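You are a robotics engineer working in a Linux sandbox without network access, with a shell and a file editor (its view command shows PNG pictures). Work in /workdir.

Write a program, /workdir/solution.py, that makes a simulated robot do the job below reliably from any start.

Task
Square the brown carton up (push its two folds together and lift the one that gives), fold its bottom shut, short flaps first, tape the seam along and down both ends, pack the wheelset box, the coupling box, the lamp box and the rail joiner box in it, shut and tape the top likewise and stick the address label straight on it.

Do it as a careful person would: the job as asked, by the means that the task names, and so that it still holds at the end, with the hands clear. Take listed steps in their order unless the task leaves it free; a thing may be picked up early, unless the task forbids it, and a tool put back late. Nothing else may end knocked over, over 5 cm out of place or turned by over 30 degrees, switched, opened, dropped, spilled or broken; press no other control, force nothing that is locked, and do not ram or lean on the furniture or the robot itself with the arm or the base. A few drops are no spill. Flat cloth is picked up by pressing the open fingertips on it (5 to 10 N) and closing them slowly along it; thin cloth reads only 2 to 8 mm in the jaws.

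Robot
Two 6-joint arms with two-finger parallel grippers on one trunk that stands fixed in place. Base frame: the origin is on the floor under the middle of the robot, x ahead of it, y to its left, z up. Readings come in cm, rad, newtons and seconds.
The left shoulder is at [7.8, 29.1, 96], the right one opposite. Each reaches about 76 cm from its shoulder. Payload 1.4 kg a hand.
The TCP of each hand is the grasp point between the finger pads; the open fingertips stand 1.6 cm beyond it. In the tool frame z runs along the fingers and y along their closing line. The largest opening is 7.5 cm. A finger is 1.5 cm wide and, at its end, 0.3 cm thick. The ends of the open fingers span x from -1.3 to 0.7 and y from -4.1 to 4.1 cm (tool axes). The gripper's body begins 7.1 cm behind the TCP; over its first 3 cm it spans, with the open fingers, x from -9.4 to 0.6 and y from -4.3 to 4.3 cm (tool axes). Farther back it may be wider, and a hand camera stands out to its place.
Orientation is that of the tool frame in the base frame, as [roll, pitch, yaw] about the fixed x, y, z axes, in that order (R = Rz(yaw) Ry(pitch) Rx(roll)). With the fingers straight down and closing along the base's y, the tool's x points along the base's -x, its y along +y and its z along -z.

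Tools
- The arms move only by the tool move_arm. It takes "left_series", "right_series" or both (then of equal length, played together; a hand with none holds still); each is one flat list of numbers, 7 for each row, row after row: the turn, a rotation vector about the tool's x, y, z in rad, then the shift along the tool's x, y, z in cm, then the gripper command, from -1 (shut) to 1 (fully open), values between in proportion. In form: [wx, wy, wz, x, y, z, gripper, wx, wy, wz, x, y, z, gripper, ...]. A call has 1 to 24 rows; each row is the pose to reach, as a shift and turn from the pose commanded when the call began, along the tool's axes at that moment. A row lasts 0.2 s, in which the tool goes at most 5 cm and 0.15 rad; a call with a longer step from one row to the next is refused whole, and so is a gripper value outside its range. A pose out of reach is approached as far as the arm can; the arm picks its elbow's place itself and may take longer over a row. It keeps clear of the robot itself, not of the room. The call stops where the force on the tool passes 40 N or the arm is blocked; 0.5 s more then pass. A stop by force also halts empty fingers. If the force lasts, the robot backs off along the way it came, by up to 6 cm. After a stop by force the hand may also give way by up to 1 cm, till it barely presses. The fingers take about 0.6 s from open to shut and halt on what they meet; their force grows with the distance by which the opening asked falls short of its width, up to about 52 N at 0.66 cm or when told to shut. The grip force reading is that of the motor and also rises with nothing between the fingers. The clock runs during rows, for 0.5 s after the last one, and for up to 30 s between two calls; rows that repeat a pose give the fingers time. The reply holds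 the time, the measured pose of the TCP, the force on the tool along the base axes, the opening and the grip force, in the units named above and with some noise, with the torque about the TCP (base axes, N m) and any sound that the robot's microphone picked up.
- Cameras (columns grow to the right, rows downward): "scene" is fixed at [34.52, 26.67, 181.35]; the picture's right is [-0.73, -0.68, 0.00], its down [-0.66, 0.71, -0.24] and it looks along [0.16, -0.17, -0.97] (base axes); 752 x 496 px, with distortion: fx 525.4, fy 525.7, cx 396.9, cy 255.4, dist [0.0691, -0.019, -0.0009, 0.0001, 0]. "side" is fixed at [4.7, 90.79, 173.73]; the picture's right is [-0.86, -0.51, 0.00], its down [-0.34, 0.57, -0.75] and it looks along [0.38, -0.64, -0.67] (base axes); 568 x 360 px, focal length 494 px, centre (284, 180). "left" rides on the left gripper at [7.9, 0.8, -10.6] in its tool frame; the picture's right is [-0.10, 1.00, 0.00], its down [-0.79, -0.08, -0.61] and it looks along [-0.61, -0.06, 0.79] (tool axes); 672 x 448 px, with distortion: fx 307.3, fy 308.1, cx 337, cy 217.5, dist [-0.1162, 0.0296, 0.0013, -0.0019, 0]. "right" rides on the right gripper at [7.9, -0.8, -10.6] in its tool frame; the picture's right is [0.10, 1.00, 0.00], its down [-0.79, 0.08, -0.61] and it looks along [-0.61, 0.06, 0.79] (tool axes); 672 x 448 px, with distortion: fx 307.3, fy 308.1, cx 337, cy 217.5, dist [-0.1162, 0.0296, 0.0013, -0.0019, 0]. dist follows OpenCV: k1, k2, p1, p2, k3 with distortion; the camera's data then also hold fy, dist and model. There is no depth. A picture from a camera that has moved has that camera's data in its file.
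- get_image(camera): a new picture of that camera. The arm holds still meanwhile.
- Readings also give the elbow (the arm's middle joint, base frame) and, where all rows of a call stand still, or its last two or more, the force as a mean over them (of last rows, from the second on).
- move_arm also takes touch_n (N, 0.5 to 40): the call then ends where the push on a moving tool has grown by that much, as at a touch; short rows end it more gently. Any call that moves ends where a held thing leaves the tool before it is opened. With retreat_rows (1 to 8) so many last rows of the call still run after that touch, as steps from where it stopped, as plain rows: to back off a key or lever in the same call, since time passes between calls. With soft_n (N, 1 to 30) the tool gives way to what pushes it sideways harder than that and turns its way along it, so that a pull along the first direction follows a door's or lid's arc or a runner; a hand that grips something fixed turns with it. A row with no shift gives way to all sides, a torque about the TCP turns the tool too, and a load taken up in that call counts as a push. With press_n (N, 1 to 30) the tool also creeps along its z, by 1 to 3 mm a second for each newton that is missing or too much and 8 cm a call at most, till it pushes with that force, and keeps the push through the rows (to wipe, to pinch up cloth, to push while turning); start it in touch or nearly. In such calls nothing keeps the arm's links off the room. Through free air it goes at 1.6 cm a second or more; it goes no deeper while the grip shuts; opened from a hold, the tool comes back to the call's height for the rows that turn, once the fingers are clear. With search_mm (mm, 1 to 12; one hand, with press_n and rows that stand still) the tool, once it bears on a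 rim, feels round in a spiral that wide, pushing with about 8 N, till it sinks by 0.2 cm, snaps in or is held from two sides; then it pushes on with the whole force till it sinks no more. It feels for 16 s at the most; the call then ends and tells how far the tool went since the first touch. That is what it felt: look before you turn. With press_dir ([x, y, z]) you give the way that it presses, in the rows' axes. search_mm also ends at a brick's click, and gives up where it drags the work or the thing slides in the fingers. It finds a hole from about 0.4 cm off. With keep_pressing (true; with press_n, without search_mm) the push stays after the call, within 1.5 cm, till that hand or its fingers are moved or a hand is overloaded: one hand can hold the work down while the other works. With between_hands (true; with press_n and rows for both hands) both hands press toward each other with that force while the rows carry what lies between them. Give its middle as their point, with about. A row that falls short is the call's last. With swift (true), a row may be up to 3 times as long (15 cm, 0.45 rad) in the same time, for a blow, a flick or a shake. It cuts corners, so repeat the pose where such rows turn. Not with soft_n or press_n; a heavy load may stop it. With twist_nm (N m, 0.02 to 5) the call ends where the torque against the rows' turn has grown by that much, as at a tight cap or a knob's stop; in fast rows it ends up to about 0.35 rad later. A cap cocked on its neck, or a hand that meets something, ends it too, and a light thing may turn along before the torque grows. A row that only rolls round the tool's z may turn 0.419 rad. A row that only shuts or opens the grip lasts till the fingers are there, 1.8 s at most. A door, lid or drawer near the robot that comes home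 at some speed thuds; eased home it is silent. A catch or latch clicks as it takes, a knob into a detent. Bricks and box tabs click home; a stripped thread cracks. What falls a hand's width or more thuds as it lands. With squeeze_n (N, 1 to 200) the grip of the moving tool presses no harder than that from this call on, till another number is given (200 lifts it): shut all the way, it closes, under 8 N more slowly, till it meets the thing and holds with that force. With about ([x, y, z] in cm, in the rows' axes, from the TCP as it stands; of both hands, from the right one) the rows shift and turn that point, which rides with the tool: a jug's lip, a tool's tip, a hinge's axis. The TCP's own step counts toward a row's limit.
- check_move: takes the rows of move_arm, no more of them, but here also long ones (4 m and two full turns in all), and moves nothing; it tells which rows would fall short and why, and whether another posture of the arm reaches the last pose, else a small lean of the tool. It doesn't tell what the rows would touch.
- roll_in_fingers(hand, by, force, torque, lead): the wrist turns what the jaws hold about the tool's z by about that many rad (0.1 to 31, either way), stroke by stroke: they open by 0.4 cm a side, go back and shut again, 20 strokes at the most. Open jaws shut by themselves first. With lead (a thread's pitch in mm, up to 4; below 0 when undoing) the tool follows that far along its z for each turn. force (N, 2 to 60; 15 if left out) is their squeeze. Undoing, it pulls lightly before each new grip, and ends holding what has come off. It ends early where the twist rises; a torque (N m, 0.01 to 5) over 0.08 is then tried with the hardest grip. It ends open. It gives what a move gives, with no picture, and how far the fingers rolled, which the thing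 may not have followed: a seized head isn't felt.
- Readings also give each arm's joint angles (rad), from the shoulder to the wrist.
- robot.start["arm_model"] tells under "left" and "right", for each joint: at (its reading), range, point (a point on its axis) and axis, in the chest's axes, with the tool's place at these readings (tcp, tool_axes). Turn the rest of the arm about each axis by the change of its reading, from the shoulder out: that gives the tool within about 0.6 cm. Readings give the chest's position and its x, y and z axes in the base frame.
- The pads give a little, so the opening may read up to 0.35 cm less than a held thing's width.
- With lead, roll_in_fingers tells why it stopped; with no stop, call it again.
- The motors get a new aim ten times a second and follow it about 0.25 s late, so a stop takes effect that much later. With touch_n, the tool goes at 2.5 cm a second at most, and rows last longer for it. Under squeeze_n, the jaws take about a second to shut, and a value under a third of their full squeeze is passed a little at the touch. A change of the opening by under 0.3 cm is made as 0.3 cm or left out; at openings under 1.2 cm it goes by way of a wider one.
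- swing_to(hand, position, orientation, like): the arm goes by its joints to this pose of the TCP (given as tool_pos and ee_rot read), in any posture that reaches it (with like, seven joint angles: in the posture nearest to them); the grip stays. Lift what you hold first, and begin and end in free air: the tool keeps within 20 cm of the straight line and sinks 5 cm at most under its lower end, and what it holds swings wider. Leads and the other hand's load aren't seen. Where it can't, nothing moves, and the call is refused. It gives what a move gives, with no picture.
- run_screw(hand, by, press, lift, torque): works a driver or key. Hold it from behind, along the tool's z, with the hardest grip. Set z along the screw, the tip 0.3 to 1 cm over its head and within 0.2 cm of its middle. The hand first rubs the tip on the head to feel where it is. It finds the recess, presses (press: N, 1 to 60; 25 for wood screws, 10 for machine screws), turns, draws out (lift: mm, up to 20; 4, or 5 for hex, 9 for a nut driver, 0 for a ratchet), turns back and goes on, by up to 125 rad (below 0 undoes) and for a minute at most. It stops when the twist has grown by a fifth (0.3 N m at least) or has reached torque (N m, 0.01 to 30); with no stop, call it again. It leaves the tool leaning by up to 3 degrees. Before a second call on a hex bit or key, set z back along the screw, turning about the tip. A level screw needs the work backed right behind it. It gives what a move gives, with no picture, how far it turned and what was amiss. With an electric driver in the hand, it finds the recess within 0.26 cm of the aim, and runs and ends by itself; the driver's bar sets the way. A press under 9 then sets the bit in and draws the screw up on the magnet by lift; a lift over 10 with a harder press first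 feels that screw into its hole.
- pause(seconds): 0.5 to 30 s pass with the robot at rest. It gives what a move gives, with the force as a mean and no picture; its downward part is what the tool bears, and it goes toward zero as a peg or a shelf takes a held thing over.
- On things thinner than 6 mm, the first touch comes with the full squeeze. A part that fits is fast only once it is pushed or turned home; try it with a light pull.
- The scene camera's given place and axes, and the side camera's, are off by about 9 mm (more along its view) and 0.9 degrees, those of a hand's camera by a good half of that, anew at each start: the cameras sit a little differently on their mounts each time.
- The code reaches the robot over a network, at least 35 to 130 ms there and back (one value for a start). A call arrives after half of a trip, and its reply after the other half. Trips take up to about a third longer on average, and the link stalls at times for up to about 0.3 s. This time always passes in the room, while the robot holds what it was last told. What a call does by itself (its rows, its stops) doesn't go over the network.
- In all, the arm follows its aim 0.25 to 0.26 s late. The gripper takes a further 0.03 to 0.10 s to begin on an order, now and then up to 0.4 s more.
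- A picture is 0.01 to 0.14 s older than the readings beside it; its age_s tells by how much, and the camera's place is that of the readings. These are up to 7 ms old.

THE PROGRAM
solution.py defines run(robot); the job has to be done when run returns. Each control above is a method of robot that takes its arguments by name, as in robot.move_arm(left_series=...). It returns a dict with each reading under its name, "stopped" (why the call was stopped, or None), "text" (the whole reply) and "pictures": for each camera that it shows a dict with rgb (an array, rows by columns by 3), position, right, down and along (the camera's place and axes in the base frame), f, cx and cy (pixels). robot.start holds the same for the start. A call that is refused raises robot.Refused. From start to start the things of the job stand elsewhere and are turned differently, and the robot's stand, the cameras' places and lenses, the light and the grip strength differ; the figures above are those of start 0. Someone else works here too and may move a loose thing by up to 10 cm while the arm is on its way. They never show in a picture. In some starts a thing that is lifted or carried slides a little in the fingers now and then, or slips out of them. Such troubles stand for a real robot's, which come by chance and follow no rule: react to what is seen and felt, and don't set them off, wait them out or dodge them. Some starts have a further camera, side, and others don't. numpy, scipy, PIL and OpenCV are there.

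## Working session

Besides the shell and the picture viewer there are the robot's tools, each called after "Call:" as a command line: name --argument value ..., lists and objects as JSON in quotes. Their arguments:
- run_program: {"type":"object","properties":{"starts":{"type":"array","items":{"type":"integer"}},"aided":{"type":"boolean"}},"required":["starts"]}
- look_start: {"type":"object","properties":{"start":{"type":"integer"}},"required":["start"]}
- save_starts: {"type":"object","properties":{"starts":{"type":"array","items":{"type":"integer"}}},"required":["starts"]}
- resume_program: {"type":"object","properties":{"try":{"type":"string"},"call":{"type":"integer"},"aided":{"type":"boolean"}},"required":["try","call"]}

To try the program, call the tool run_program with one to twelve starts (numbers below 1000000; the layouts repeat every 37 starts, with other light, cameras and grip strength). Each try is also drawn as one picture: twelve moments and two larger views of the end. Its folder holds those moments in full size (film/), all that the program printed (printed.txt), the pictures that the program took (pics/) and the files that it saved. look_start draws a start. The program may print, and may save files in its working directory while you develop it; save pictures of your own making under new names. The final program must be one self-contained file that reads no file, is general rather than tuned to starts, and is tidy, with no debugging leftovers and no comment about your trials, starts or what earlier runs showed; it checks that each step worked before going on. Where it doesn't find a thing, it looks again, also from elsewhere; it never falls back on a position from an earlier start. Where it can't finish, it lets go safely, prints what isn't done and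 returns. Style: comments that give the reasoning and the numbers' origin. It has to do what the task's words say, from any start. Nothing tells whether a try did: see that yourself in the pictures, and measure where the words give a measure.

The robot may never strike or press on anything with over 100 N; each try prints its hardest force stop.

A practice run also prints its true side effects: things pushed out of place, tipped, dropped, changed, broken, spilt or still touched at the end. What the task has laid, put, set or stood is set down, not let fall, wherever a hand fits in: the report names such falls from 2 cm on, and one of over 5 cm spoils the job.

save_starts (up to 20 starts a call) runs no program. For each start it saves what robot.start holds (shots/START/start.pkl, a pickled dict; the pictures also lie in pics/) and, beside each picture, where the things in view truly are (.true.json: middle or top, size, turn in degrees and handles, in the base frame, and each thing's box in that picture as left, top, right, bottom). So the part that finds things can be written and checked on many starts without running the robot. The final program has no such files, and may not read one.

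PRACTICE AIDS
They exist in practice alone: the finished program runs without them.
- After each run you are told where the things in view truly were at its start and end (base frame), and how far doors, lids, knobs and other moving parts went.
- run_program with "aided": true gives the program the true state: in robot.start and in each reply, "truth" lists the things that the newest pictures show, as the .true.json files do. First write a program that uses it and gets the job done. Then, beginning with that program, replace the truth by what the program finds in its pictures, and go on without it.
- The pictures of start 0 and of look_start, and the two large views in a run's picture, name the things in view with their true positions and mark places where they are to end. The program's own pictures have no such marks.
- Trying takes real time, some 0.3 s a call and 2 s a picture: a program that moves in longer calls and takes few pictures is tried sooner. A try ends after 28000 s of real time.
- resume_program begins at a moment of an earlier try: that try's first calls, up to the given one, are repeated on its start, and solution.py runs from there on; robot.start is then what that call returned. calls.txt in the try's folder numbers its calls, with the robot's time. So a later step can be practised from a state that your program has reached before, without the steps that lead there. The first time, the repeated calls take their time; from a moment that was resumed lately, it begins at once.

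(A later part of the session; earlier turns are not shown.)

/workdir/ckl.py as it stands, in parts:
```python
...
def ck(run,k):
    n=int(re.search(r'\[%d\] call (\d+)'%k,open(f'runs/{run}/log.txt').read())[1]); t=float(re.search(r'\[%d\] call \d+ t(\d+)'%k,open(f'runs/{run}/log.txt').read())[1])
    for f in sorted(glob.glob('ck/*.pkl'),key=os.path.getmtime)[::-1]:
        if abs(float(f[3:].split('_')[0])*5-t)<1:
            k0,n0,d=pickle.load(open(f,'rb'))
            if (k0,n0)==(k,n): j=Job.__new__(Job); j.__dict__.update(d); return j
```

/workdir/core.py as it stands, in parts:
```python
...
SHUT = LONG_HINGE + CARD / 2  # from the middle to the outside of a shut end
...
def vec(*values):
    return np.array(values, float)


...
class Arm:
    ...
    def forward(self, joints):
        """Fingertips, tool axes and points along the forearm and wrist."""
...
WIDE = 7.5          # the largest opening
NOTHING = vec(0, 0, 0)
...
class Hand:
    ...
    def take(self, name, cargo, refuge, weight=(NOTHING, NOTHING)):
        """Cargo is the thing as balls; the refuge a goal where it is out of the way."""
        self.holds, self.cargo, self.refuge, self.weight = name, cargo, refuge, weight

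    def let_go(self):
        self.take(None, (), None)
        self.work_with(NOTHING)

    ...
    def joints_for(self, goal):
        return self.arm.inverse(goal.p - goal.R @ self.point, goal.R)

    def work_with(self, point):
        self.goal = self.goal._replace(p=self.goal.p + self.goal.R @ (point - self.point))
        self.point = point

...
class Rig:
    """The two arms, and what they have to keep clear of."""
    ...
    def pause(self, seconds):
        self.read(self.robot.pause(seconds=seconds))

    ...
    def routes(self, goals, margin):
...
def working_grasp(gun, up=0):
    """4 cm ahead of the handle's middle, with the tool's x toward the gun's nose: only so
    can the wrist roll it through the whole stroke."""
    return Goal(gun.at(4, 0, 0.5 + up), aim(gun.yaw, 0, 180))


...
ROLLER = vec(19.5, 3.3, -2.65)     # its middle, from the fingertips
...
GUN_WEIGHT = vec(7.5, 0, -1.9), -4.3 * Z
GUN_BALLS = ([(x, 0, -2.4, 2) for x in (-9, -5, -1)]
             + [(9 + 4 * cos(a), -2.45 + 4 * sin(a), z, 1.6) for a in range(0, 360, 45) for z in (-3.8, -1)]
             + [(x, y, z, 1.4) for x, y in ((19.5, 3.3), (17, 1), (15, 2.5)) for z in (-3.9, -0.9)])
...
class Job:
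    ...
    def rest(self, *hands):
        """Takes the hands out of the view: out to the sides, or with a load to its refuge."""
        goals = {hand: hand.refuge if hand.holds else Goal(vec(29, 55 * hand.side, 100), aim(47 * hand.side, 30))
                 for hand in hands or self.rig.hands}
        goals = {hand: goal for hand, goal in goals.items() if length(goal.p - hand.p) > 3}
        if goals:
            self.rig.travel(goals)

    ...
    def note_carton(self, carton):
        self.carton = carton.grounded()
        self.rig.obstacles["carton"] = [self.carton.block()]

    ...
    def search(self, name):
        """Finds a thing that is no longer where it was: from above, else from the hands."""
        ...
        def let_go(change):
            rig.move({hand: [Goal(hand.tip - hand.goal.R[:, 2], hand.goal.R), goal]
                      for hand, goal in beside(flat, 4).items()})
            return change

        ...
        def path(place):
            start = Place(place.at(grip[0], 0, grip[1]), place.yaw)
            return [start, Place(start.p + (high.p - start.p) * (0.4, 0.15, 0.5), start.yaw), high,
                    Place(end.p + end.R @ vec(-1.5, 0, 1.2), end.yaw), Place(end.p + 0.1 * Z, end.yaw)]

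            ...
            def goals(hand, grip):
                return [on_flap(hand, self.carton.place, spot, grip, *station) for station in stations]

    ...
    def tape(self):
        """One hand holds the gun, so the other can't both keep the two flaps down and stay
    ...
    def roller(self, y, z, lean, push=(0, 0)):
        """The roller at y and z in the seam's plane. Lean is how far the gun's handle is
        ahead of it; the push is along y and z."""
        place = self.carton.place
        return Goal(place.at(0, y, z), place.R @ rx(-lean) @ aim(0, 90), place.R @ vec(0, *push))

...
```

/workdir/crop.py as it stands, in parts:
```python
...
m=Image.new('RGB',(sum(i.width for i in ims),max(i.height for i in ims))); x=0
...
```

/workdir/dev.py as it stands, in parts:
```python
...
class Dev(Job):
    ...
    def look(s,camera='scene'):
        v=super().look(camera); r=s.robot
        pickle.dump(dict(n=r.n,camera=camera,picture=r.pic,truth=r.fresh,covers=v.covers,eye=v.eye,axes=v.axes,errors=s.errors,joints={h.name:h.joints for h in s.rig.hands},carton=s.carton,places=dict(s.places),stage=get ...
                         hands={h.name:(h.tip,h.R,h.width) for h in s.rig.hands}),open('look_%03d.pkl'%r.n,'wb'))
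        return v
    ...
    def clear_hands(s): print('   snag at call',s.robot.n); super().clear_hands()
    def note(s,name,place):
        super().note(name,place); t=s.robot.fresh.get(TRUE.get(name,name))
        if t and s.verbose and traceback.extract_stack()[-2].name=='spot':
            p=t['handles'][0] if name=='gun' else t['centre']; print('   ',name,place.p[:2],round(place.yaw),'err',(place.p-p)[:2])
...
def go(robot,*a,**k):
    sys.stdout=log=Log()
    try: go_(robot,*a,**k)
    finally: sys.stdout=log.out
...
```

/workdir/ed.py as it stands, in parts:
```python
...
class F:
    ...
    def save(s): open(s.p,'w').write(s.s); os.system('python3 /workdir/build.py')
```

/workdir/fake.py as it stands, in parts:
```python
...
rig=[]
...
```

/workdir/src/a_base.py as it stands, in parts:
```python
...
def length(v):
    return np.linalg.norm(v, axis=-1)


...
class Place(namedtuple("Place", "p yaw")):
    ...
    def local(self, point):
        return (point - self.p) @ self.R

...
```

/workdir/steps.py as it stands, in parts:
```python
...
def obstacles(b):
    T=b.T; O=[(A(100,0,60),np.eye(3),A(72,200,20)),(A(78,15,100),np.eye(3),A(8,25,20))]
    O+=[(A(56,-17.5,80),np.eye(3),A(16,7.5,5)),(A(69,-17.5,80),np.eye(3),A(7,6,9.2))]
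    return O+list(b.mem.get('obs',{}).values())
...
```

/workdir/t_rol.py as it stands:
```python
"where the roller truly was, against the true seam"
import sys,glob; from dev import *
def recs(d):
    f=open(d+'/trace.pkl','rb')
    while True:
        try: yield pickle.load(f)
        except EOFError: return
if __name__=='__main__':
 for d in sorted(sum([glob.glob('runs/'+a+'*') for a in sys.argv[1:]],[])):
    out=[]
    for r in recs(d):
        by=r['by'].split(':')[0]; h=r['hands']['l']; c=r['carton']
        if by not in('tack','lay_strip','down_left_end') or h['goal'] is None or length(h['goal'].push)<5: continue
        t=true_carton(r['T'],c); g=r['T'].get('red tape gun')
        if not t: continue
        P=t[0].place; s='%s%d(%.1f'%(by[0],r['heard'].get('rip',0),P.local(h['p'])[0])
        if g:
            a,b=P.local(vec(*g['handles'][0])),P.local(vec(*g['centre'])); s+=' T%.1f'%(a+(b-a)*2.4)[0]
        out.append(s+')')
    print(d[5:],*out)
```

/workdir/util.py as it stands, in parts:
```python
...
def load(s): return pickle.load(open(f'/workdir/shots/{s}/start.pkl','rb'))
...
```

View /workdir/v/m.png

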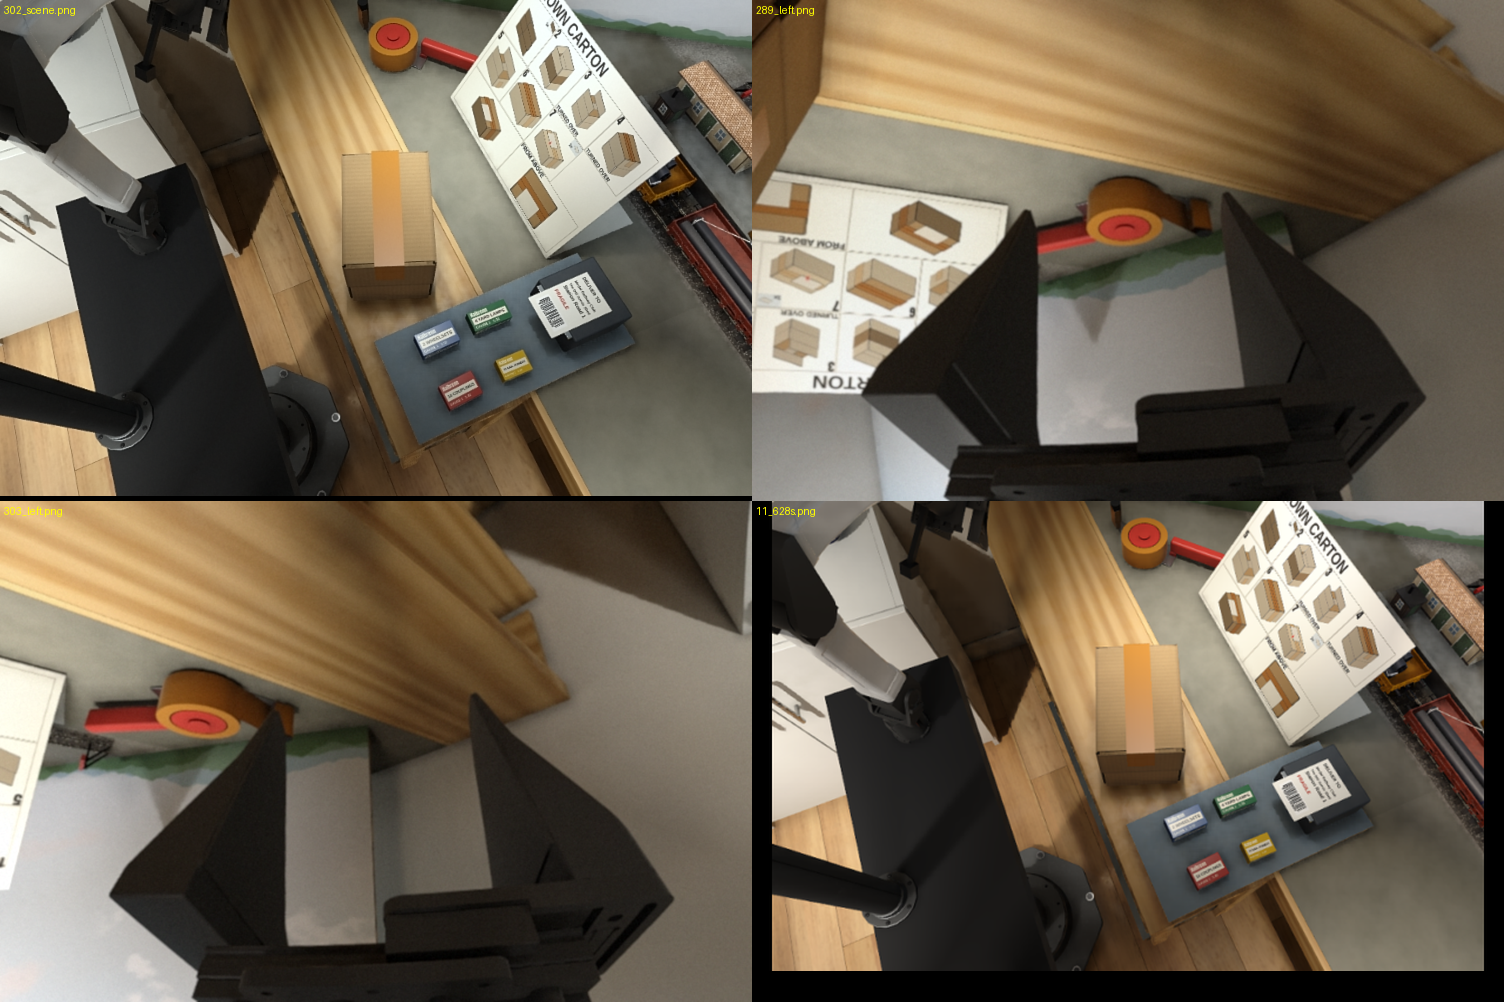

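```bash
cd /workdir; cat crop.py; ls runs/083_start24/film runs/083_start24/pics | tail -30; python3 - <<'E'
from PIL import Image
im=Image.open('runs/083_start14/pics/289_left.png').rotate(180); print(im.size)
a=im.crop((420,80,672,300)).resize((1008,880),Image.LANCZOS); a.save('v/m.png')
E
```

```text
import sys,glob; from PIL import Image
# crop.py scale name:x0,y0,x1,y1 ... (names: suffix of a picture in the newest run)
d=sorted(glob.glob('/workdir/runs/*'))[-1]; s=float(sys.argv[1]); ims=[]
for a in sys.argv[2:]:
    n,b=a.split(':'); f=n if '/' in n else sorted(glob.glob(f'{d}/pics/*{n}*.png'))[-1]; b=[int(x) for x in b.split(',')]
    im=Image.open(f).convert('RGB').crop(b); ims.append(im.resize((int(im.width*s),int(im.height*s)),Image.LANCZOS))
m=Image.new('RGB',(sum(i.width for i in ims),max(i.height for i in ims))); x=0
for i in ims: m.paste(i,(x,0)); x+=i.width
m.save('/workdir/v/m.png')
725_left.json
725_left.png
729_scene.json
729_scene.png
731_scene.json
731_scene.png
737_scene.json
737_scene.png
771_scene.json
771_scene.png
773_left.json
773_left.png
777_scene.json
777_scene.png
779_scene.json
779_scene.png
785_scene.json
785_scene.png
816_scene.json
816_scene.png
819_left.json
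819_left.png
828_scene.json
828_scene.png
833_scene.json
833_scene.png
836_scene.json
836_scene.png
838_scene.json
838_scene.png
(672, 448)
```

View /workdir/v/m.png

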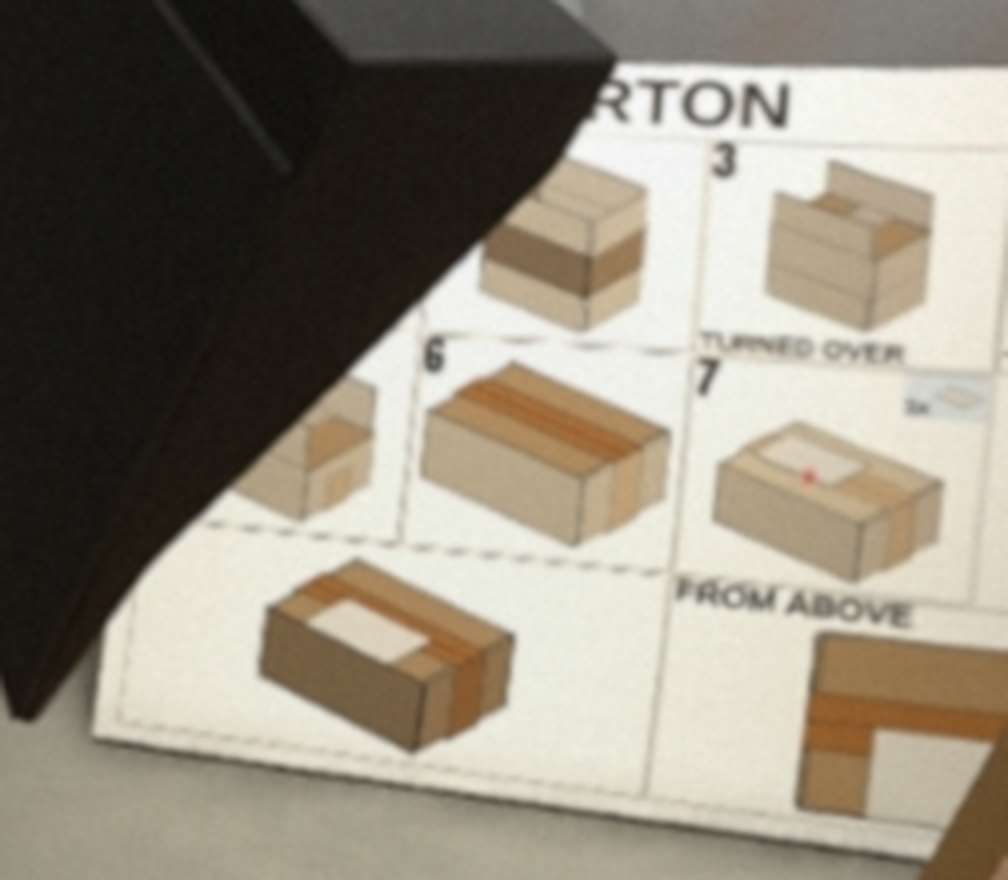

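```bash
cd /workdir; cat > t_rip2.py <<'E'
import pickle,sys,glob,numpy as np,dev
from t_rol import recs
for d in sorted(glob.glob('runs/08[23]*')):
    R=list(recs(d))
    for i,r in enumerate(R):
        if r['by'].startswith('lay_strip') and r['hands']['l']['goal'] is not None and R[i-1]['by'].startswith('feel') and R[i-1]['hands']['l']['goal'] is not None and i+4<len(R):
            P=r['carton'].place; L=lambda r:P.local(r['hands']['l']['p']); H=lambda r:''.join(k[0]+str(v) for k,v in r['heard'].items()) or '-'
            j=next((k for k in range(i+5,min(len(R),i+16)) if R[k]['by'].startswith('down_left') and R[k-1]['by'].startswith('feel')),None)
            if j is None: continue
            print(d[5:],'top' if r['carton'].foot_shut else 'bot','start y%.1f z%.1f'%tuple(L(R[i-1])[1:]),H(R[i-1]),H(r),H(R[i+1]),'| top z %.1f %.1f y %.1f'%(L(R[i+2])[2],L(R[i+3])[2],L(R[i+3])[1]),'| wall y%.1f z%.1f'%tuple(L(R[j-1])[1:]),H(R[j-1]),'to %.1f'%L(R[j])[2],H(R[j]),H(R[j+1]))
E
python3 t_rip2.py
```

```text
082_start1 bot start y-11.7 z0.3 r1 r1 - | top z 5.8 5.8 y 9.8 | wall y11.4 z4.0 r1 to -0.2 r1 s1
082_start1 top start y-12.2 z0.5 r1 r3s1 - | top z 6.9 6.7 y 9.9 | wall y12.3 z4.8 r1 to 0.6 r2s1 s1
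082_start22 bot start y-11.8 z0.3 r1 r1 r1 | top z 5.4 5.2 y 9.7 | wall y10.7 z3.5 r1 to -0.9 r1 s1
082_start22 top start y-11.6 z0.4 r1 r1 - | top z 5.1 5.1 y 9.9 | wall y11.3 z3.2 r1 to -1.2 r2s1 r1s1
082_start28 bot start y-11.7 z0.5 r1 r1 r1 | top z 5.6 5.5 y 9.8 | wall y11.1 z3.7 r1 to -0.5 r1 s1
082_start28 top start y-11.6 z0.4 - - - | top z 5.8 5.7 y 10.0 | wall y12.0 z3.9 - to -0.5 - -
082_start28 top start y-11.6 z-0.9 r1 r2s1 - | top z 5.1 5.1 y 10.3 | wall y11.6 z2.8 r1 to -1.5 r2s1 s1
082_start7 bot start y-12.2 z0.4 - r2 - | top z 6.1 6.1 y 9.8 | wall y10.9 z4.4 r1 to -0.0 r1 s1
082_start7 top start y-12.4 z0.4 r1 r1 - | top z 6.0 5.1 y 11.4 | wall y11.2 z4.2 r1 to -0.2 r2s1 r1s1
083_start10 bot start y-11.9 z0.5 r1 r1 - | top z 5.9 5.7 y 9.9 | wall y11.1 z4.1 r1 to -0.2 r1 s1
083_start10 top start y-12.2 z0.4 r1 r1 r1 | top z 5.7 5.6 y 9.8 | wall y11.2 z3.9 r1 to -0.5 r2s1 r1s1
083_start14 bot start y-11.8 z0.5 - r2 - | top z 6.1 6.0 y 10.0 | wall y11.6 z4.3 r1 to -0.1 r1 s1
083_start16 bot start y-11.1 z0.2 r1 r1 r1 | top z 5.5 5.5 y 9.9 | wall y11.3 z3.8 r1 to -0.6 r1 s1
083_start16 top start y-11.4 z0.4 r1 r1 r1 | top z 5.4 5.3 y 9.8 | wall y11.4 z3.6 r1 to -0.8 r2s1 r1s1
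083_start19 bot start y-11.8 z0.5 r1 r1 r1 | top z 5.7 5.8 y 9.9 | wall y11.0 z4.0 r1 to -0.4 r1 s1
083_start19 top start y-12.0 z0.5 r1 r1 - | top z 5.5 5.5 y 9.9 | wall y11.0 z4.1 r1 to -0.4 r2s1 r1s1
083_start21 bot start y-11.3 z0.5 - r2 - | top z 6.0 5.9 y 9.8 | wall y12.0 z4.2 r1 to -0.1 r1 s1
083_start21 top start y-11.6 z0.5 r1 r1 - | top z 5.8 5.6 y 10.1 | wall y12.0 z4.0 r1 to -0.3 r2s1 s1
083_start24 bot start y-11.9 z0.3 - r2 r1 | top z 6.5 6.3 y 9.9 | wall y12.0 z4.7 r1 to 0.5 r1 s1
083_start24 top start y-11.9 z0.2 r1 r3s1 - | top z 6.6 6.3 y 9.8 | wall y11.4 z5.9 r1 to 5.5 - -
083_start24 top start y-12.0 z0.3 r1 - r1s1 | top z 6.2 5.9 y 9.3 | wall y11.9 z3.9 r1 to -0.7 r2s1 r1s1
083_start24 top start y-11.9 z0.4 r1 - r1s1 | top z 6.1 5.9 y 9.3 | wall y11.9 z3.9 r1 to -0.5 r2s1 r1s1
083_start24 top start y-11.9 z0.4 r1 - r1s1 | top z 6.1 5.9 y 9.7 | wall y11.9 z3.8 r1 to -0.5 r2s1 r1s1
083_start24 top start y-12.0 z0.4 r1 r2s1 - | top z 6.2 5.9 y 9.1 | wall y11.7 z3.8 r1 to -0.5 r2s1 s1
083_start25 bot start y-11.3 z0.2 r1 r1 - | top z 5.6 5.6 y 9.8 | wall y11.4 z3.8 r1 to -0.3 r1 s1
083_start25 top start y-11.6 z0.3 r1 r1 r1 | top z 5.4 5.4 y 10.2 | wall y11.3 z3.5 r1 to -0.8 r2s1 r1s1
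083_start30 bot start y-11.3 z0.6 r1 r1 - | top z 5.8 5.6 y 9.9 | wall y11.7 z4.0 r1 to -0.4 r1 s1
083_start30 top start y-11.3 z0.5 r1 r1 - | top z 5.6 5.4 y 10.2 | wall y12.0 z4.0 r1 to -0.5 r2s1 s1
```

```bash
cd /workdir; cat ckl.py; cat fake.py | head -70; cat t_cf.py; cat > t_path.py <<'E'
from ckl import *
j=ck('083_start14',6); rig=j.rig; L=j.left
def put(h,goal):
    h.joints=h.joints_for(goal)[0]; h.tip,h.R=h.arm.forward(h.joints)[:2]; h.goal=goal
gun=j.gun_park; print(gun, j.carton.place)
del rig.obstacles['gun']; L.take('gun',GUN_BALLS,None,GUN_WEIGHT); L.gap=0; L.width=2.2; put(L,working_grasp(gun,6)); L.work_with(ROLLER)
j.note_carton(j.carton._replace(near=90,far=90,left=90,right=90)); top=SHUT+1.25
def show(goal):
    r=rig.routes({L:goal},2.5)[L]
    for g in r[::3]+r[-1:]: print('roller',g.p,'tip',g.p-g.R@L.point,'nose',g.R[:,0].round(1),'z',g.R[:,2].round(1),np.degrees(L.joints_for(g)[0]).round())
    print(len(r)); put(L,goal)
show(j.roller(3,top+3.5,38))
put(L,j.roller(20,top+4,20)); show(j.roller(-14,top+1,15))
put(L,j.roller(20,top+4,20)); L.work_with(NOTHING); show(working_grasp(gun,5))
E
python3 t_path.py
```

```text
"load the checkpoint of a try at a step"
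import os,glob,re; from dev import *
def ck(run,k):
    n=int(re.search(r'\[%d\] call (\d+)'%k,open(f'runs/{run}/log.txt').read())[1]); t=float(re.search(r'\[%d\] call \d+ t(\d+)'%k,open(f'runs/{run}/log.txt').read())[1])
    for f in sorted(glob.glob('ck/*.pkl'),key=os.path.getmtime)[::-1]:
        if abs(float(f[3:].split('_')[0])*5-t)<1:
            k0,n0,d=pickle.load(open(f,'rb'))
            if (k0,n0)==(k,n): j=Job.__new__(Job); j.__dict__.update(d); return j
"""Dry run: ideal arms, truth for sight, no contacts. Finds reach and route troubles."""
import sys, time, core, util, traceback, warnings; warnings.simplefilter("ignore")
from core import *
np.set_printoptions(precision=1,suppress=True,linewidth=200)
class Fake:
    def __init__(s,st): s.start=st; s.r=dict(st); s.n=0; s.rows=0; s.worst=(9,)
    def pause(s,seconds): return s.r
    def move_arm(s,**kw):
        s.n+=1; r=s.r; r['text']='heard: rip, rip, rip, rip, rip, snap'; r['stopped']=None
        who=[f.name for f in traceback.extract_stack() if f.name not in('send','move','go','move_arm','<module>','shift')][-1]
        for h,side in(('left',1),('right',-1)):
            if h+'_series' not in kw: continue
            rows=np.reshape(kw[h+'_series'],(-1,7)); p0=vec(*r[h+'_tool_pos']); R0=Rotation.from_euler('xyz',r[h+'_ee_rot']).as_matrix(); s.rows+=len(rows)
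            assert length(np.diff(rows[:,3:6],axis=0,prepend=0)).max()<5
            for w in rows:
                p,R=p0+R0@w[3:6],R0@turn(w[:3]); q,m=Arm(side).inverse(p+1.6*R[:,2],R)
                k=np.minimum(q-LOWEST,HIGHEST-q)
                s.worst=min(s.worst,(round(float(m),2),h[0],'D' if k.min()>m+1e-6 else 'J%d'%(k.argmin()+1),who))
                if rig:
                    hd=rig[0].left if side>0 else rig[0].right; mid,rad=Arm(side).bulk(q,3.75*(w[6]+1))
                    if 'trunk' in rig[0].obstacles: s.body=min(s.body,(round(float((distances(mid,rig[0].obstacles['trunk'])-rad[:,None]).min()),1),h[0],who))
            r[h+'_tool_pos']=p; r[h+'_ee_rot']=Rotation.from_matrix(R).as_euler('xyz'); r[h+'_gripper_width']=3.75*(w[6]+1)
        B=[Arm(sd).bulk(Arm(sd).inverse(vec(*r[h+'_tool_pos'])+1.6*(R:=Rotation.from_euler('xyz',r[h+'_ee_rot']).as_matrix())[:,2],R)[0],r[h+'_gripper_width']) for h,sd in(('left',1),('right',-1))]
        s.arms=min(s.arms,(round(float((length(B[0][0][:,None]-B[1][0])-B[0][1][:,None]-B[1][1]).min()),1),who))
        return r
rig=[]
class Dry(Job):
    def look(s,camera='scene'): return View(s.robot.start['pictures']['scene'])
    def calibrate(s,scene):
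        for poses in SHOWING: s.rig.travel({hand: Goal(vec(x, y, 93), aim(azimuth, 68, 90 * hand.side), gap=0) for hand, (x, y, azimuth) in zip(s.rig.hands, poses)})
        for poses in LOOKING: s.rig.travel({hand: Goal(vec(*pose[:3]), aim(*pose[3:]), gap=WIDE) for hand, pose in zip(s.rig.hands, poses)})
    def spot(s,view,name,guesses,reach,swing):
        if name in s.places: return True
        shape=s.shape(name); s.note(name,max((view.find(shape,g,reach,swing) for g in guesses),key=lambda f:f[1])[0]); return True
    def search(s,name): s.rest()
    def reach_for(s,name,goals_of,camera): s.rig.travel(goals_of(s.places[name])); s.what=name; return s.places[name]
    def see_carton(s,*a): s.rest()
    def approach(s,goals_of): s.rig.travel(goals_of(s.carton.place)); s.what='flap'; return s.carton.place
def feel(s,goals,**k): s.move({h:[g] for h,g in goals.items()}); return 0
Rig.feel=feel; g0=Rig.grip; c0=Rig.choose
def grip(s,hand,gap,**k):
    g0(s,hand,gap,**k)
    if gap==0: hand.width=BOXES[job.what][1][1] if job.what in BOXES else 2.2 if job.what=='gun' else .27
def choose(s,hand,styles,goals_of,without=()):
    st=c0(s,hand,styles,goals_of,without); e=s.ease(hand,goals_of(st),without)
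    if e<.5 and not any(f.name=='<lambda>' for f in traceback.extract_stack()[-5:-1]): notes.append('%s:%s ease %.1f'%(traceback.extract_stack()[-2].name,hand.name[0],e))
    return st
Carton.mended=lambda s,v:s; Rig.grip=grip; Rig.choose=choose
core.Hand.command_for=lambda s,goal:(goal.p-goal.R@s.point,goal.R)
for n in map(int,sys.argv[1:]):
    r=Fake(util.load(n)); job=Dry(r); t0=time.time(); notes=[]; rig[:]=[job.rig]
    for k,(name,step) in enumerate(job.steps()):
        r.worst=r.body=r.arms=(9,)
        try: step()
        except Snag as e: notes.append(f'FAIL {name}: {e} {[f.name+str(f.lineno) for f in traceback.extract_tb(e.__traceback__)[1:4]]}'); break
        if r.worst[0]<.03: notes.append(f'[{k}]{r.worst}')
        if r.body[0]<.5: notes.append(f'[{k}]body{r.body}')
        if r.arms[0]<2: notes.append(f'[{k}]arms{r.arms}')
    print(n,'calls',r.n,'rows',r.rows,'%.0fs'%(time.time()-t0),*notes,flush=True)
"carton fits on saved looks: t_cf.py glob..."
import sys,glob,pickle; from dev import *
from PIL import Image,ImageDraw
def load(f):
    d=pickle.load(open(f,'rb')); v=View(d['picture'],d['covers'],1 if d['camera']=='scene' else 2)
    if 'eye' in d: v.eye,v.axes=d['eye'],d['axes']
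    elif d['camera']=='scene': v.eye,v.axes=v.eye+d['err'][0],v.axes@d['err'][1].T
    return d,v
def draw(v,cs,out='v/m.png',k=3,crop=None):
    im=Image.fromarray(v.rgb).resize((v.rgb.shape[1]*k,v.rgb.shape[0]*k),Image.LANCZOS); D=ImageDraw.Draw(im); U=[]
    for (sh,pl),col in zip(cs,('red','lime','cyan')):
        p=np.vstack(sh.points); p=p[~hidden(p,pl.local(v.eye),sh.blocks)]
        for u in (v.pixels(p@pl.R.T+pl.p)+.5)*k: D.ellipse([*(u-1),*(u+1)],fill=col); U.append(u)
    U=np.array(U); im=im.crop([*(U.min(0)-60),*(U.max(0)+60)])
    if out: im.save(out)
    return im
if __name__=='__main__':
  d,v=load('runs/073_start31/look_215.pkl'); c=d['carton']; t=true_carton(d['truth'],c)[0]
  for taped in (False,True):
    c=c._replace(taped=taped); f,s=c.fit(v,(),3,10); print(taped,brief(f),s,v.polish(c.shape(),t.place))
  draw(v,[(c.shape(),f.place),(c.shape(),t.place)])
Place(p=array([45.2, 50. , 80. ]), yaw=98) Place(p=array([46.6, 13.5, 91.8]), yaw=np.float64(-21.33669175444507))
roller [43.8 72.4 88.6] tip [45.1 52.6 86.6] nose [-0.2  1.  -0. ] z [ 0. -0. -1.] [ -24.   43.   68.   72.   89. -102.]
roller [42.5 68.8 90.8] tip [49.3 50.1 90.2] nose [-0.4  0.9 -0.1] z [ 0.3 -0.  -1. ] [-21.  35.  74.  58.  85. -83.]
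roller [42.9 63.  90.8] tip [53.2 46.4 94.8] nose [-0.6  0.7 -0.4] z [ 0.6 -0.  -0.8] [-17.  28.  80.  44.  81. -63.]
roller [45.4 55.  90.5] tip [ 56.2  41.6 100.5] nose [-0.5  0.5 -0.7] z [ 0.8 -0.1 -0.6] [-14.  20.  86.  30.  77. -43.]
roller [49.2 45.1 91.8] tip [ 57.7  35.9 107.3] nose [-0.4  0.3 -0.9] z [ 0.9 -0.2 -0.4] [-10.  12.  92.  16.  73. -23.]
roller [52.2 33.7 95.9] tip [ 57.   29.8 114.9] nose [-0.2  0.  -1. ] z [ 1.  -0.3 -0.2] [-7.  4. 98.  2. 69. -3.]
roller [ 51.9  22.3 102. ] tip [ 53.9  24.2 121.8] nose [-0.  -0.3 -1. ] z [ 0.9 -0.4  0.1] [ -3.  -3. 104. -11.  65.  18.]
roller [ 47.7  16.3 101.4] tip [ 53.6  24.1 118.8] nose [-0.2 -0.6 -0.8] z [ 0.9 -0.4 -0. ] [ -5.  -2. 107. -10.  65.  37.]
roller [ 47.7  16.3 101.4] tip [ 53.6  24.1 118.8] nose [-0.2 -0.6 -0.8] z [ 0.9 -0.4 -0. ] [ -5.  -2. 107. -10.  65.  37.]
22
roller [ 54.3  28.3 101.8] tip [ 58.1  30.7 121.2] nose [-0.1 -0.3 -0.9] z [ 0.9 -0.4  0. ] [-12.   9.  88.  -2.  57.  19.]
roller [ 53.3  16.6 101.4] tip [ 57.   19.4 120.8] nose [-0.1 -0.3 -0.9] z [ 0.9 -0.4  0. ] [ 5.  4. 94. -4. 76. 20.]
roller [ 48.6   5.8 100.9] tip [ 52.4   9.  120.2] nose [-0.1 -0.4 -0.9] z [ 0.9 -0.3  0. ] [ 24.  -0. 101.  -7.  95.  21.]
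roller [41.3 -1.9 99.9] tip [ 45.    1.2 119.3] nose [-0.1 -0.4 -0.9] z [ 0.9 -0.3  0. ] [ 42.  -5. 108.  -9. 113.  20.]
roller [41.5  0.5 98.9] tip [ 44.6   1.3 118.6] nose [-0.1 -0.2 -1. ] z [ 0.9 -0.4  0. ] [ 42.  -5. 109.  -8. 112.  14.]
11
roller [ 58.6  36.5 118.3] tip [ 58.6  36.5 118.3] nose [-0.2 -0.2 -1. ] z [ 0.9 -0.3 -0.1] [-18.  13.  85.   3.  54.  10.]
roller [ 59.4  41.8 109.4] tip [ 59.4  41.8 109.4] nose [-0.3  0.1 -0.9] z [ 0.9 -0.2 -0.3] [-20.  19.  81.  17.  62. -14.]
roller [ 57.8  46.2 101.7] tip [ 57.8  46.2 101.7] nose [-0.5  0.4 -0.8] z [ 0.8 -0.1 -0.6] [-21.  25.  78.  30.  69. -36.]
roller [54.6 49.5 95.5] tip [54.6 49.5 95.5] nose [-0.6  0.6 -0.5] z [ 0.6 -0.  -0.8] [-22.  31.  75.  42.  75. -57.]
roller [50.9 51.8 90.8] tip [50.9 51.8 90.8] nose [-0.5  0.8 -0.2] z [ 0.4 -0.  -0.9] [-23.  36.  72.  54.  82. -77.]
roller [47.1 53.4 87.3] tip [47.1 53.4 87.3] nose [-0.3  0.9 -0.1] z [ 0.2  0.  -1. ] [-24.  41.  70.  65.  88. -96.]
roller [44.7 54.  85.5] tip [44.7 54.  85.5] nose [-0.1  1.  -0. ] z [ 0. -0. -1.] [ -25.   45.   68.   72.   91. -108.]
18
```

```bash
cd /workdir; cat > x6.py <<'E'
"drop experiment: the gun is let go at a chosen point of its way"
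from dev import *
import dev, re
PLAN={0:(1,.35),2:(1,.55),4:(1,.75),6:(1,1.),8:(2,.3),11:(2,.6),13:(2,1.),15:(3,.1),17:(3,.3),18:(3,.5),23:(3,.7),26:(1,.9)}
class Dropped(Exception): pass
class Drop(Dev):
    def steps(s): return super().steps()[:6]+[('drop',s.drop),('recover',s.recover)]
    def drop(s):
        n=int(re.search(r'start(\d+)',os.getcwd()+os.path.realpath('log.txt'))[1]) if 'start' in os.getcwd() else None
        if n is None:
            import util; n=min(PLAN,key=lambda n:length(vec(*util.load(n)['pictures']['scene']['position'])-vec(*s.robot.start['pictures']['scene']['position'])))
        k,f=PLAN[n]; count=[0]; old=Rig.send; print('## drop plan',n,k,f)
        def send(rig,goals,**kw):
            if s.left.holds=='gun' and s.left in goals and traceback.extract_stack()[-2].name=='travel':
                count[0]+=1; s.look('left')
                if count[0]==k:
                    rows=goals[s.left]; i=int(f*(len(rows)-1)); rows=rows+rows[-1:]*3
                    old(rig,{s.left:rows[:i]+[g._replace(gap=WIDE) for g in rows[i:i+3]]}); print('## dropped at roller',rows[i].p,'nose',rows[i].R[:,0]); raise Dropped()
            return old(rig,goals,**kw)
        Rig.send=send
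        try: s.tape()
        except Dropped: pass
        finally: Rig.send=old
        s.left.let_go(); s.rig.pause(1); s.note('gun',s.gun_park); s.clear_hands(); s.rest(); s.look(); s.look('left')
        g=s.robot.T.get('red tape gun'); print('## gun',g)
    def recover(s): s.look()
E
cat > solution.py <<'E'
import sys; sys.path.insert(0,'/workdir')
import dev, x6
def run(robot): dev.go(robot,x6.Drop)
E
python3 -c "import x6"; ls runs/083_start14 | head -5; cat util.py | head -12
```

```text
calls.txt
film
film.png
log.txt
look_003.pkl
import numpy as np, cv2, json, glob, pickle
from PIL import Image
def load(s): return pickle.load(open(f'/workdir/shots/{s}/start.pkl','rb'))
def truth(s):
    T={}
    for f in glob.glob(f'/workdir/shots/{s}/pics/*.true.json'):
        for t in json.load(open(f))['things']: T[t['name']]=t
    return T
def loadpic(path):
    p=json.load(open(path.replace('.png','.json')))
    p={k:(np.array(v) if isinstance(v,list) else v) for k,v in p.items()}
    p['rgb']=np.array(Image.open(path).convert('RGB'))
```

Call:
run_program --starts '[0,2,4,6,8,11,13,15,17,18,23,26]' --aided true

```text
start 0: the program ran to its end; ended at 594 s after 244 calls; force stops 0; side effects: none; picture: runs/084_start0/film.png
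truly, at the start (base frame, cm): brown carton middle [48.3, 27.5, 80.2], turned -67.0 degrees; wheelset box middle [51.1, -7.7, 83.1], turned -2.0 degrees; brown carton inside top [44.7, 25.9, 87.6], turned -67.0 degrees; coupling box middle [50.7, -17.1, 82.6], turned 0.0 degrees; lamp box middle [61.4, -8.1, 82.8], turned -4.0 degrees; rail joiner box middle [60.8, -17.4, 82.7], turned -4.0 degrees; address label middle [73.0, -13.2, 88.9], turned -92.0 degrees; brown carton front bottom flap middle [40.8, 24.2, 80.2], turned to 0.0 degrees (shut 90.0, open 0.0); brown carton left bottom flap middle [39.8, 27.3, 80.8], turned to 0.0 degrees (shut 90.0, open 0.0); brown carton back bottom flap middle [46.5, 10.9, 81.1], turned to 0.0 degrees (shut 90.0, open 0.0); spares board middle [62.0, -12.9, 80.7], turned -92.0 degrees; brown carton right bottom flap middle [48.2, 8.1, 80.4], turned to -0.0 degrees (shut 90.0, open 0.0); brown carton left wall middle [47.0, 30.5, 80.8], turned to 2.0 degrees (shut 90.0, open 0.0); brown carton back wall middle [54.1, 14.2, 81.1], turned to 178.0 degrees (shut 90.0, open 0.0); brown carton right wall middle [55.4, 11.2, 80.4], turned to 2.0 degrees (shut 90.0, open 0.0); brown carton left top flap middle [54.3, 33.6, 80.8], turned to 0.0 degrees (shut 90.0, open 0.0)
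truly, at the end (base frame, cm): brown carton middle [41.7, 11.7, 91.9], turned -97.0 degrees; wheelset box middle [51.2, -7.7, 83.1], turned -2.0 degrees; brown carton inside top [49.1, 10.8, 95.9], turned -97.0 degrees; coupling box middle [50.7, -17.1, 82.6], turned 0.0 degrees; lamp box middle [61.4, -8.1, 82.8], turned -4.0 degrees; rail joiner box middle [60.8, -17.4, 82.7], turned -4.0 degrees; address label middle [73.0, -13.2, 88.9], turned -92.0 degrees; brown carton left wall middle [50.4, 21.4, 91.9], turned to 89.7 degrees (shut 90.0, open 0.0); brown carton left bottom flap middle [50.0, 17.7, 96.3], turned to 87.2 degrees (shut 90.0, open 0.0); brown carton left top flap middle [50.4, 21.4, 84.0], turned to 0.0 degrees (shut 90.0, open 0.0)
truly, parts that move: brown carton front bottom flap turns from 90 (shut) to 0 (open) degrees: 0 at the start, -0.8 to 90.3 on the way, 59.1 at the end; brown carton left bottom flap turns from 90 (shut) to 0 (open) degrees: 0 at the start, -0.7 to 136.6 on the way, 87.2 at the end; brown carton back bottom flap turns from 90 (shut) to 0 (open) degrees: 0 at the start, 0 to 90.3 on the way, 59 at the end; brown carton right bottom flap turns from 90 (shut) to 0 (open) degrees: -0 at the start, -0.3 to 135.3 on the way, 87.6 at the end; brown carton left wall turns from 90 (shut) to 0 (open) degrees: 2 at the start, 2 to 135 on the way, 89.7 at the end; brown carton back wall turns from 90 (shut) to 0 (open) degrees: 178 at the start, 45 to 178 on the way, 90.2 at the end; brown carton right wall turns from 90 (shut) to 0 (open) degrees: 2 at the start, 2 to 135 on the way, 89.8 at the end; brown carton left top flap turns from 90 (shut) to 0 (open) degrees: 0 at the start, 0 to 0 on the way, 0 at the end
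[0] ## calibrated: things off [ 0.3 -0.1] sd [0.1 0.1] zeros [ 0  0  0  2  0 -1] [ 0  0  0 -3  0  1]
[2] the right hand can't reach [53.  9. 88.].
[6] ## drop plan 0 1 0.35
[6] ## dropped at roller [ 55.9  60.9 102.5] nose [-0.2  0.9 -0.4]
[6] ## gun {'name': 'red tape gun', 'centre': [45.5, 58.7, 88.9], 'size': [30.7, 12.5, 5.8], 'yaw': 98.0, 'tilt': 0, 'foot_top_z': [85.8, 91.9], 'handles': [[48.5, 49.7, 88.9]]}
[7] end call 244 t 594.0 real 688 s

start 2: the program ran to its end; ended at 478 s after 194 calls; force stops 0; side effects: none; picture: runs/084_start2/film.png
truly, at the start (base frame, cm): brown carton middle [50.9, 20.3, 80.2], turned -89.0 degrees; wheelset box middle [45.9, -12.6, 83.1], turned -2.0 degrees; brown carton inside top [46.9, 20.3, 87.6], turned -89.0 degrees; coupling box middle [45.5, -22.0, 82.6], turned 0.0 degrees; lamp box middle [56.2, -12.9, 82.8], turned -4.0 degrees; rail joiner box middle [55.6, -22.3, 82.7], turned -4.0 degrees; address label middle [67.7, -18.0, 88.9], turned -92.0 degrees; spares board middle [56.7, -17.7, 80.7], turned -92.0 degrees; brown carton back bottom flap middle [42.8, 5.7, 81.1], turned to 0.0 degrees (shut 90.0, open 0.0); brown carton right bottom flap middle [43.2, 2.5, 80.4], turned to -0.0 degrees (shut 90.0, open 0.0); brown carton front bottom flap middle [42.6, 20.2, 80.2], turned to 0.0 degrees (shut 90.0, open 0.0); brown carton left bottom flap middle [43.0, 23.5, 80.8], turned to 0.0 degrees (shut 90.0, open 0.0); label feeder middle [70.3, -18.1, 85.1], turned -92.0 degrees; brown carton back wall middle [51.0, 5.8, 81.1], turned to 178.0 degrees (shut 90.0, open 0.0); brown carton right wall middle [51.1, 2.5, 80.4], turned to 2.0 degrees (shut 90.0, open 0.0); brown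 carton left wall middle [50.9, 23.6, 80.8], turned to 2.0 degrees (shut 90.0, open 0.0)
truly, at the end (base frame, cm): brown carton middle [39.4, 16.1, 91.9], turned -109.0 degrees; wheelset box middle [45.9, -12.6, 83.1], turned -2.0 degrees; brown carton inside top [46.5, 13.7, 95.9], turned -109.0 degrees; coupling box middle [45.5, -22.0, 82.6], turned 0.0 degrees; lamp box middle [56.2, -12.9, 82.8], turned -4.0 degrees; rail joiner box middle [55.6, -22.3, 82.7], turned -4.0 degrees; address label middle [67.7, -18.0, 88.9], turned -92.0 degrees; brown carton left wall middle [49.9, 23.8, 91.9], turned to 89.9 degrees (shut 90.0, open 0.0); brown carton left bottom flap middle [48.7, 20.3, 96.3], turned to 87.1 degrees (shut 90.0, open 0.0); brown carton left top flap middle [49.9, 23.8, 84.0], turned to -0.0 degrees (shut 90.0, open 0.0); brown carton front bottom flap middle [42.2, 15.2, 98.7], turned to 52.2 degrees (shut 90.0, open 0.0); red tape gun middle [59.5, 27.0, 84.9], turned 128.0 degrees; brown carton front top flap middle [39.5, 16.1, 83.6], turned to 1.1 degrees (shut 90.0, open 0.0)
truly, parts that move: brown carton back bottom flap turns from 90 (shut) to 0 (open) degrees: 0 at the start, -0.3 to 90.3 on the way, 58.7 at the end; brown carton right bottom flap turns from 90 (shut) to 0 (open) degrees: -0 at the start, -0.6 to 136.1 on the way, 87.6 at the end; brown carton front bottom flap turns from 90 (shut) to 0 (open) degrees: 0 at the start, -0.6 to 90.3 on the way, 52.2 at the end; brown carton left bottom flap turns from 90 (shut) to 0 (open) degrees: 0 at the start, -0.4 to 136.6 on the way, 87.1 at the end; brown carton back wall turns from 90 (shut) to 0 (open) degrees: 178 at the start, 45 to 178 on the way, 90.1 at the end; brown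 carton right wall turns from 90 (shut) to 0 (open) degrees: 2 at the start, 2 to 135 on the way, 89.9 at the end; brown carton left wall turns from 90 (shut) to 0 (open) degrees: 2 at the start, 2 to 135 on the way, 89.9 at the end; brown carton right top flap turns from 90 (shut) to 0 (open) degrees: -0 at the start, -0 to -0 on the way, 0 at the end
[0] ## calibrated: things off [0.1 0. ] sd [0.1 0.1] zeros [ 0  0  0  0 -2 -2] [ 0  0  0  2 -1 -5]
[6] ## drop plan 2 1 0.55
[6] ## dropped at roller [50.  46.6 94.2] nose [-0.3  0.4 -0.9]
[6] ## gun {'name': 'red tape gun', 'centre': [59.5, 27.0, 84.9], 'size': [30.7, 12.5, 5.8], 'yaw': 128.0, 'tilt': 90, 'foot_top_z': [73.6, 96.3], 'handles': [[65.3, 19.6, 83.2]]}
[7] end call 194 t 477.7 real 600 s

start 4: the program ran to its end; ended at 486 s after 197 calls; force stops 0; side effects: none; picture: runs/084_start4/film.png
truly, at the start (base frame, cm): brown carton middle [49.7, 16.8, 80.2], turned -83.0 degrees; wheelset box middle [50.0, -17.7, 83.1], turned 0.0 degrees; brown carton inside top [45.8, 16.3, 87.6], turned -83.0 degrees; coupling box middle [49.9, -27.1, 82.6], turned 2.0 degrees; lamp box middle [60.3, -17.7, 82.8], turned -2.0 degrees; rail joiner box middle [60.0, -27.1, 82.7], turned -2.0 degrees; address label middle [72.0, -22.5, 88.9], turned -90.0 degrees; brown carton front bottom flap middle [41.5, 15.8, 80.2], turned to 0.0 degrees (shut 90.0, open 0.0); brown carton left bottom flap middle [41.6, 19.1, 80.8], turned to 0.0 degrees (shut 90.0, open 0.0); brown carton back bottom flap middle [43.2, 1.4, 81.1], turned to 0.0 degrees (shut 90.0, open 0.0); brown carton right bottom flap middle [44.0, -1.8, 80.4], turned to -0.0 degrees (shut 90.0, open 0.0); brown carton left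 wall middle [49.4, 20.0, 80.8], turned to 2.0 degrees (shut 90.0, open 0.0); brown carton back wall middle [51.4, 2.4, 81.1], turned to 178.0 degrees (shut 90.0, open 0.0); brown carton right wall middle [51.8, -0.9, 80.4], turned to 2.0 degrees (shut 90.0, open 0.0); brown carton left top flap middle [57.2, 20.9, 80.8], turned to 0.0 degrees (shut 90.0, open 0.0); brown carton front top flap middle [58.0, 17.8, 80.2], turned to 0.0 degrees (shut 90.0, open 0.0)
truly, at the end (base frame, cm): brown carton middle [41.9, 11.8, 91.9], turned -101.0 degrees; wheelset box middle [50.0, -17.7, 83.1], turned 0.0 degrees; brown carton inside top [49.2, 10.4, 95.9], turned -101.0 degrees; coupling box middle [49.9, -27.1, 82.6], turned 2.0 degrees; lamp box middle [60.3, -17.7, 82.8], turned -2.0 degrees; rail joiner box middle [60.0, -27.1, 82.7], turned -2.0 degrees; address label middle [72.0, -22.5, 88.9], turned -90.0 degrees; red tape gun middle [48.5, 33.8, 82.7], turned 36.0 degrees; brown carton left wall middle [51.2, 20.9, 91.9], turned to 89.7 degrees (shut 90.0, open 0.0); brown carton left bottom flap middle [50.5, 17.3, 96.3], turned to 87.2 degrees (shut 90.0, open 0.0); brown carton left top flap middle [51.2, 20.9, 84.0], turned to -0.0 degrees (shut 90.0, open 0.0)
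truly, parts that move: brown carton front bottom flap turns from 90 (shut) to 0 (open) degrees: 0 at the start, -0.5 to 90.3 on the way, 58.5 at the end; brown carton left bottom flap turns from 90 (shut) to 0 (open) degrees: 0 at the start, -0.3 to 136.7 on the way, 87.2 at the end; brown carton back bottom flap turns from 90 (shut) to 0 (open) degrees: 0 at the start, -0.2 to 90.3 on the way, 59 at the end; brown carton right bottom flap turns from 90 (shut) to 0 (open) degrees: -0 at the start, -1 to 135.1 on the way, 87.6 at the end; brown carton left wall turns from 90 (shut) to 0 (open) degrees: 2 at the start, 2 to 135 on the way, 89.7 at the end; brown carton back wall turns from 90 (shut) to 0 (open) degrees: 178 at the start, 45 to 178 on the way, 90.2 at the end; brown carton right wall turns from 90 (shut) to 0 (open) degrees: 2 at the start, 2 to 90.7 on the way, 89.8 at the end; brown carton left top flap turns from 90 (shut) to 0 (open) degrees: 0 at the start, 0 to 0 on the way, -0 at the end
[0] ## calibrated: things off [0.3 0. ] sd [0.  0.1] zeros [0 0 0 7 1 0] [ 0  0  0 -3  0  0]
[6] ## drop plan 4 1 0.75
[6] ## dropped at roller [55.7 34.5 99.2] nose [-0.1  0.1 -1. ]
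[6] ## gun {'name': 'red tape gun', 'centre': [48.5, 33.8, 82.7], 'size': [30.7, 12.5, 5.8], 'yaw': 36.0, 'tilt': 175, 'foot_top_z': [78.4, 87.0], 'handles': [[39.9, 29.7, 81.9]]}
[7] end call 197 t 485.9 real 605 s

start 6: the program ran to its end; ended at 472 s after 193 calls; force stops 0; side effects: none; picture: runs/084_start6/film.png
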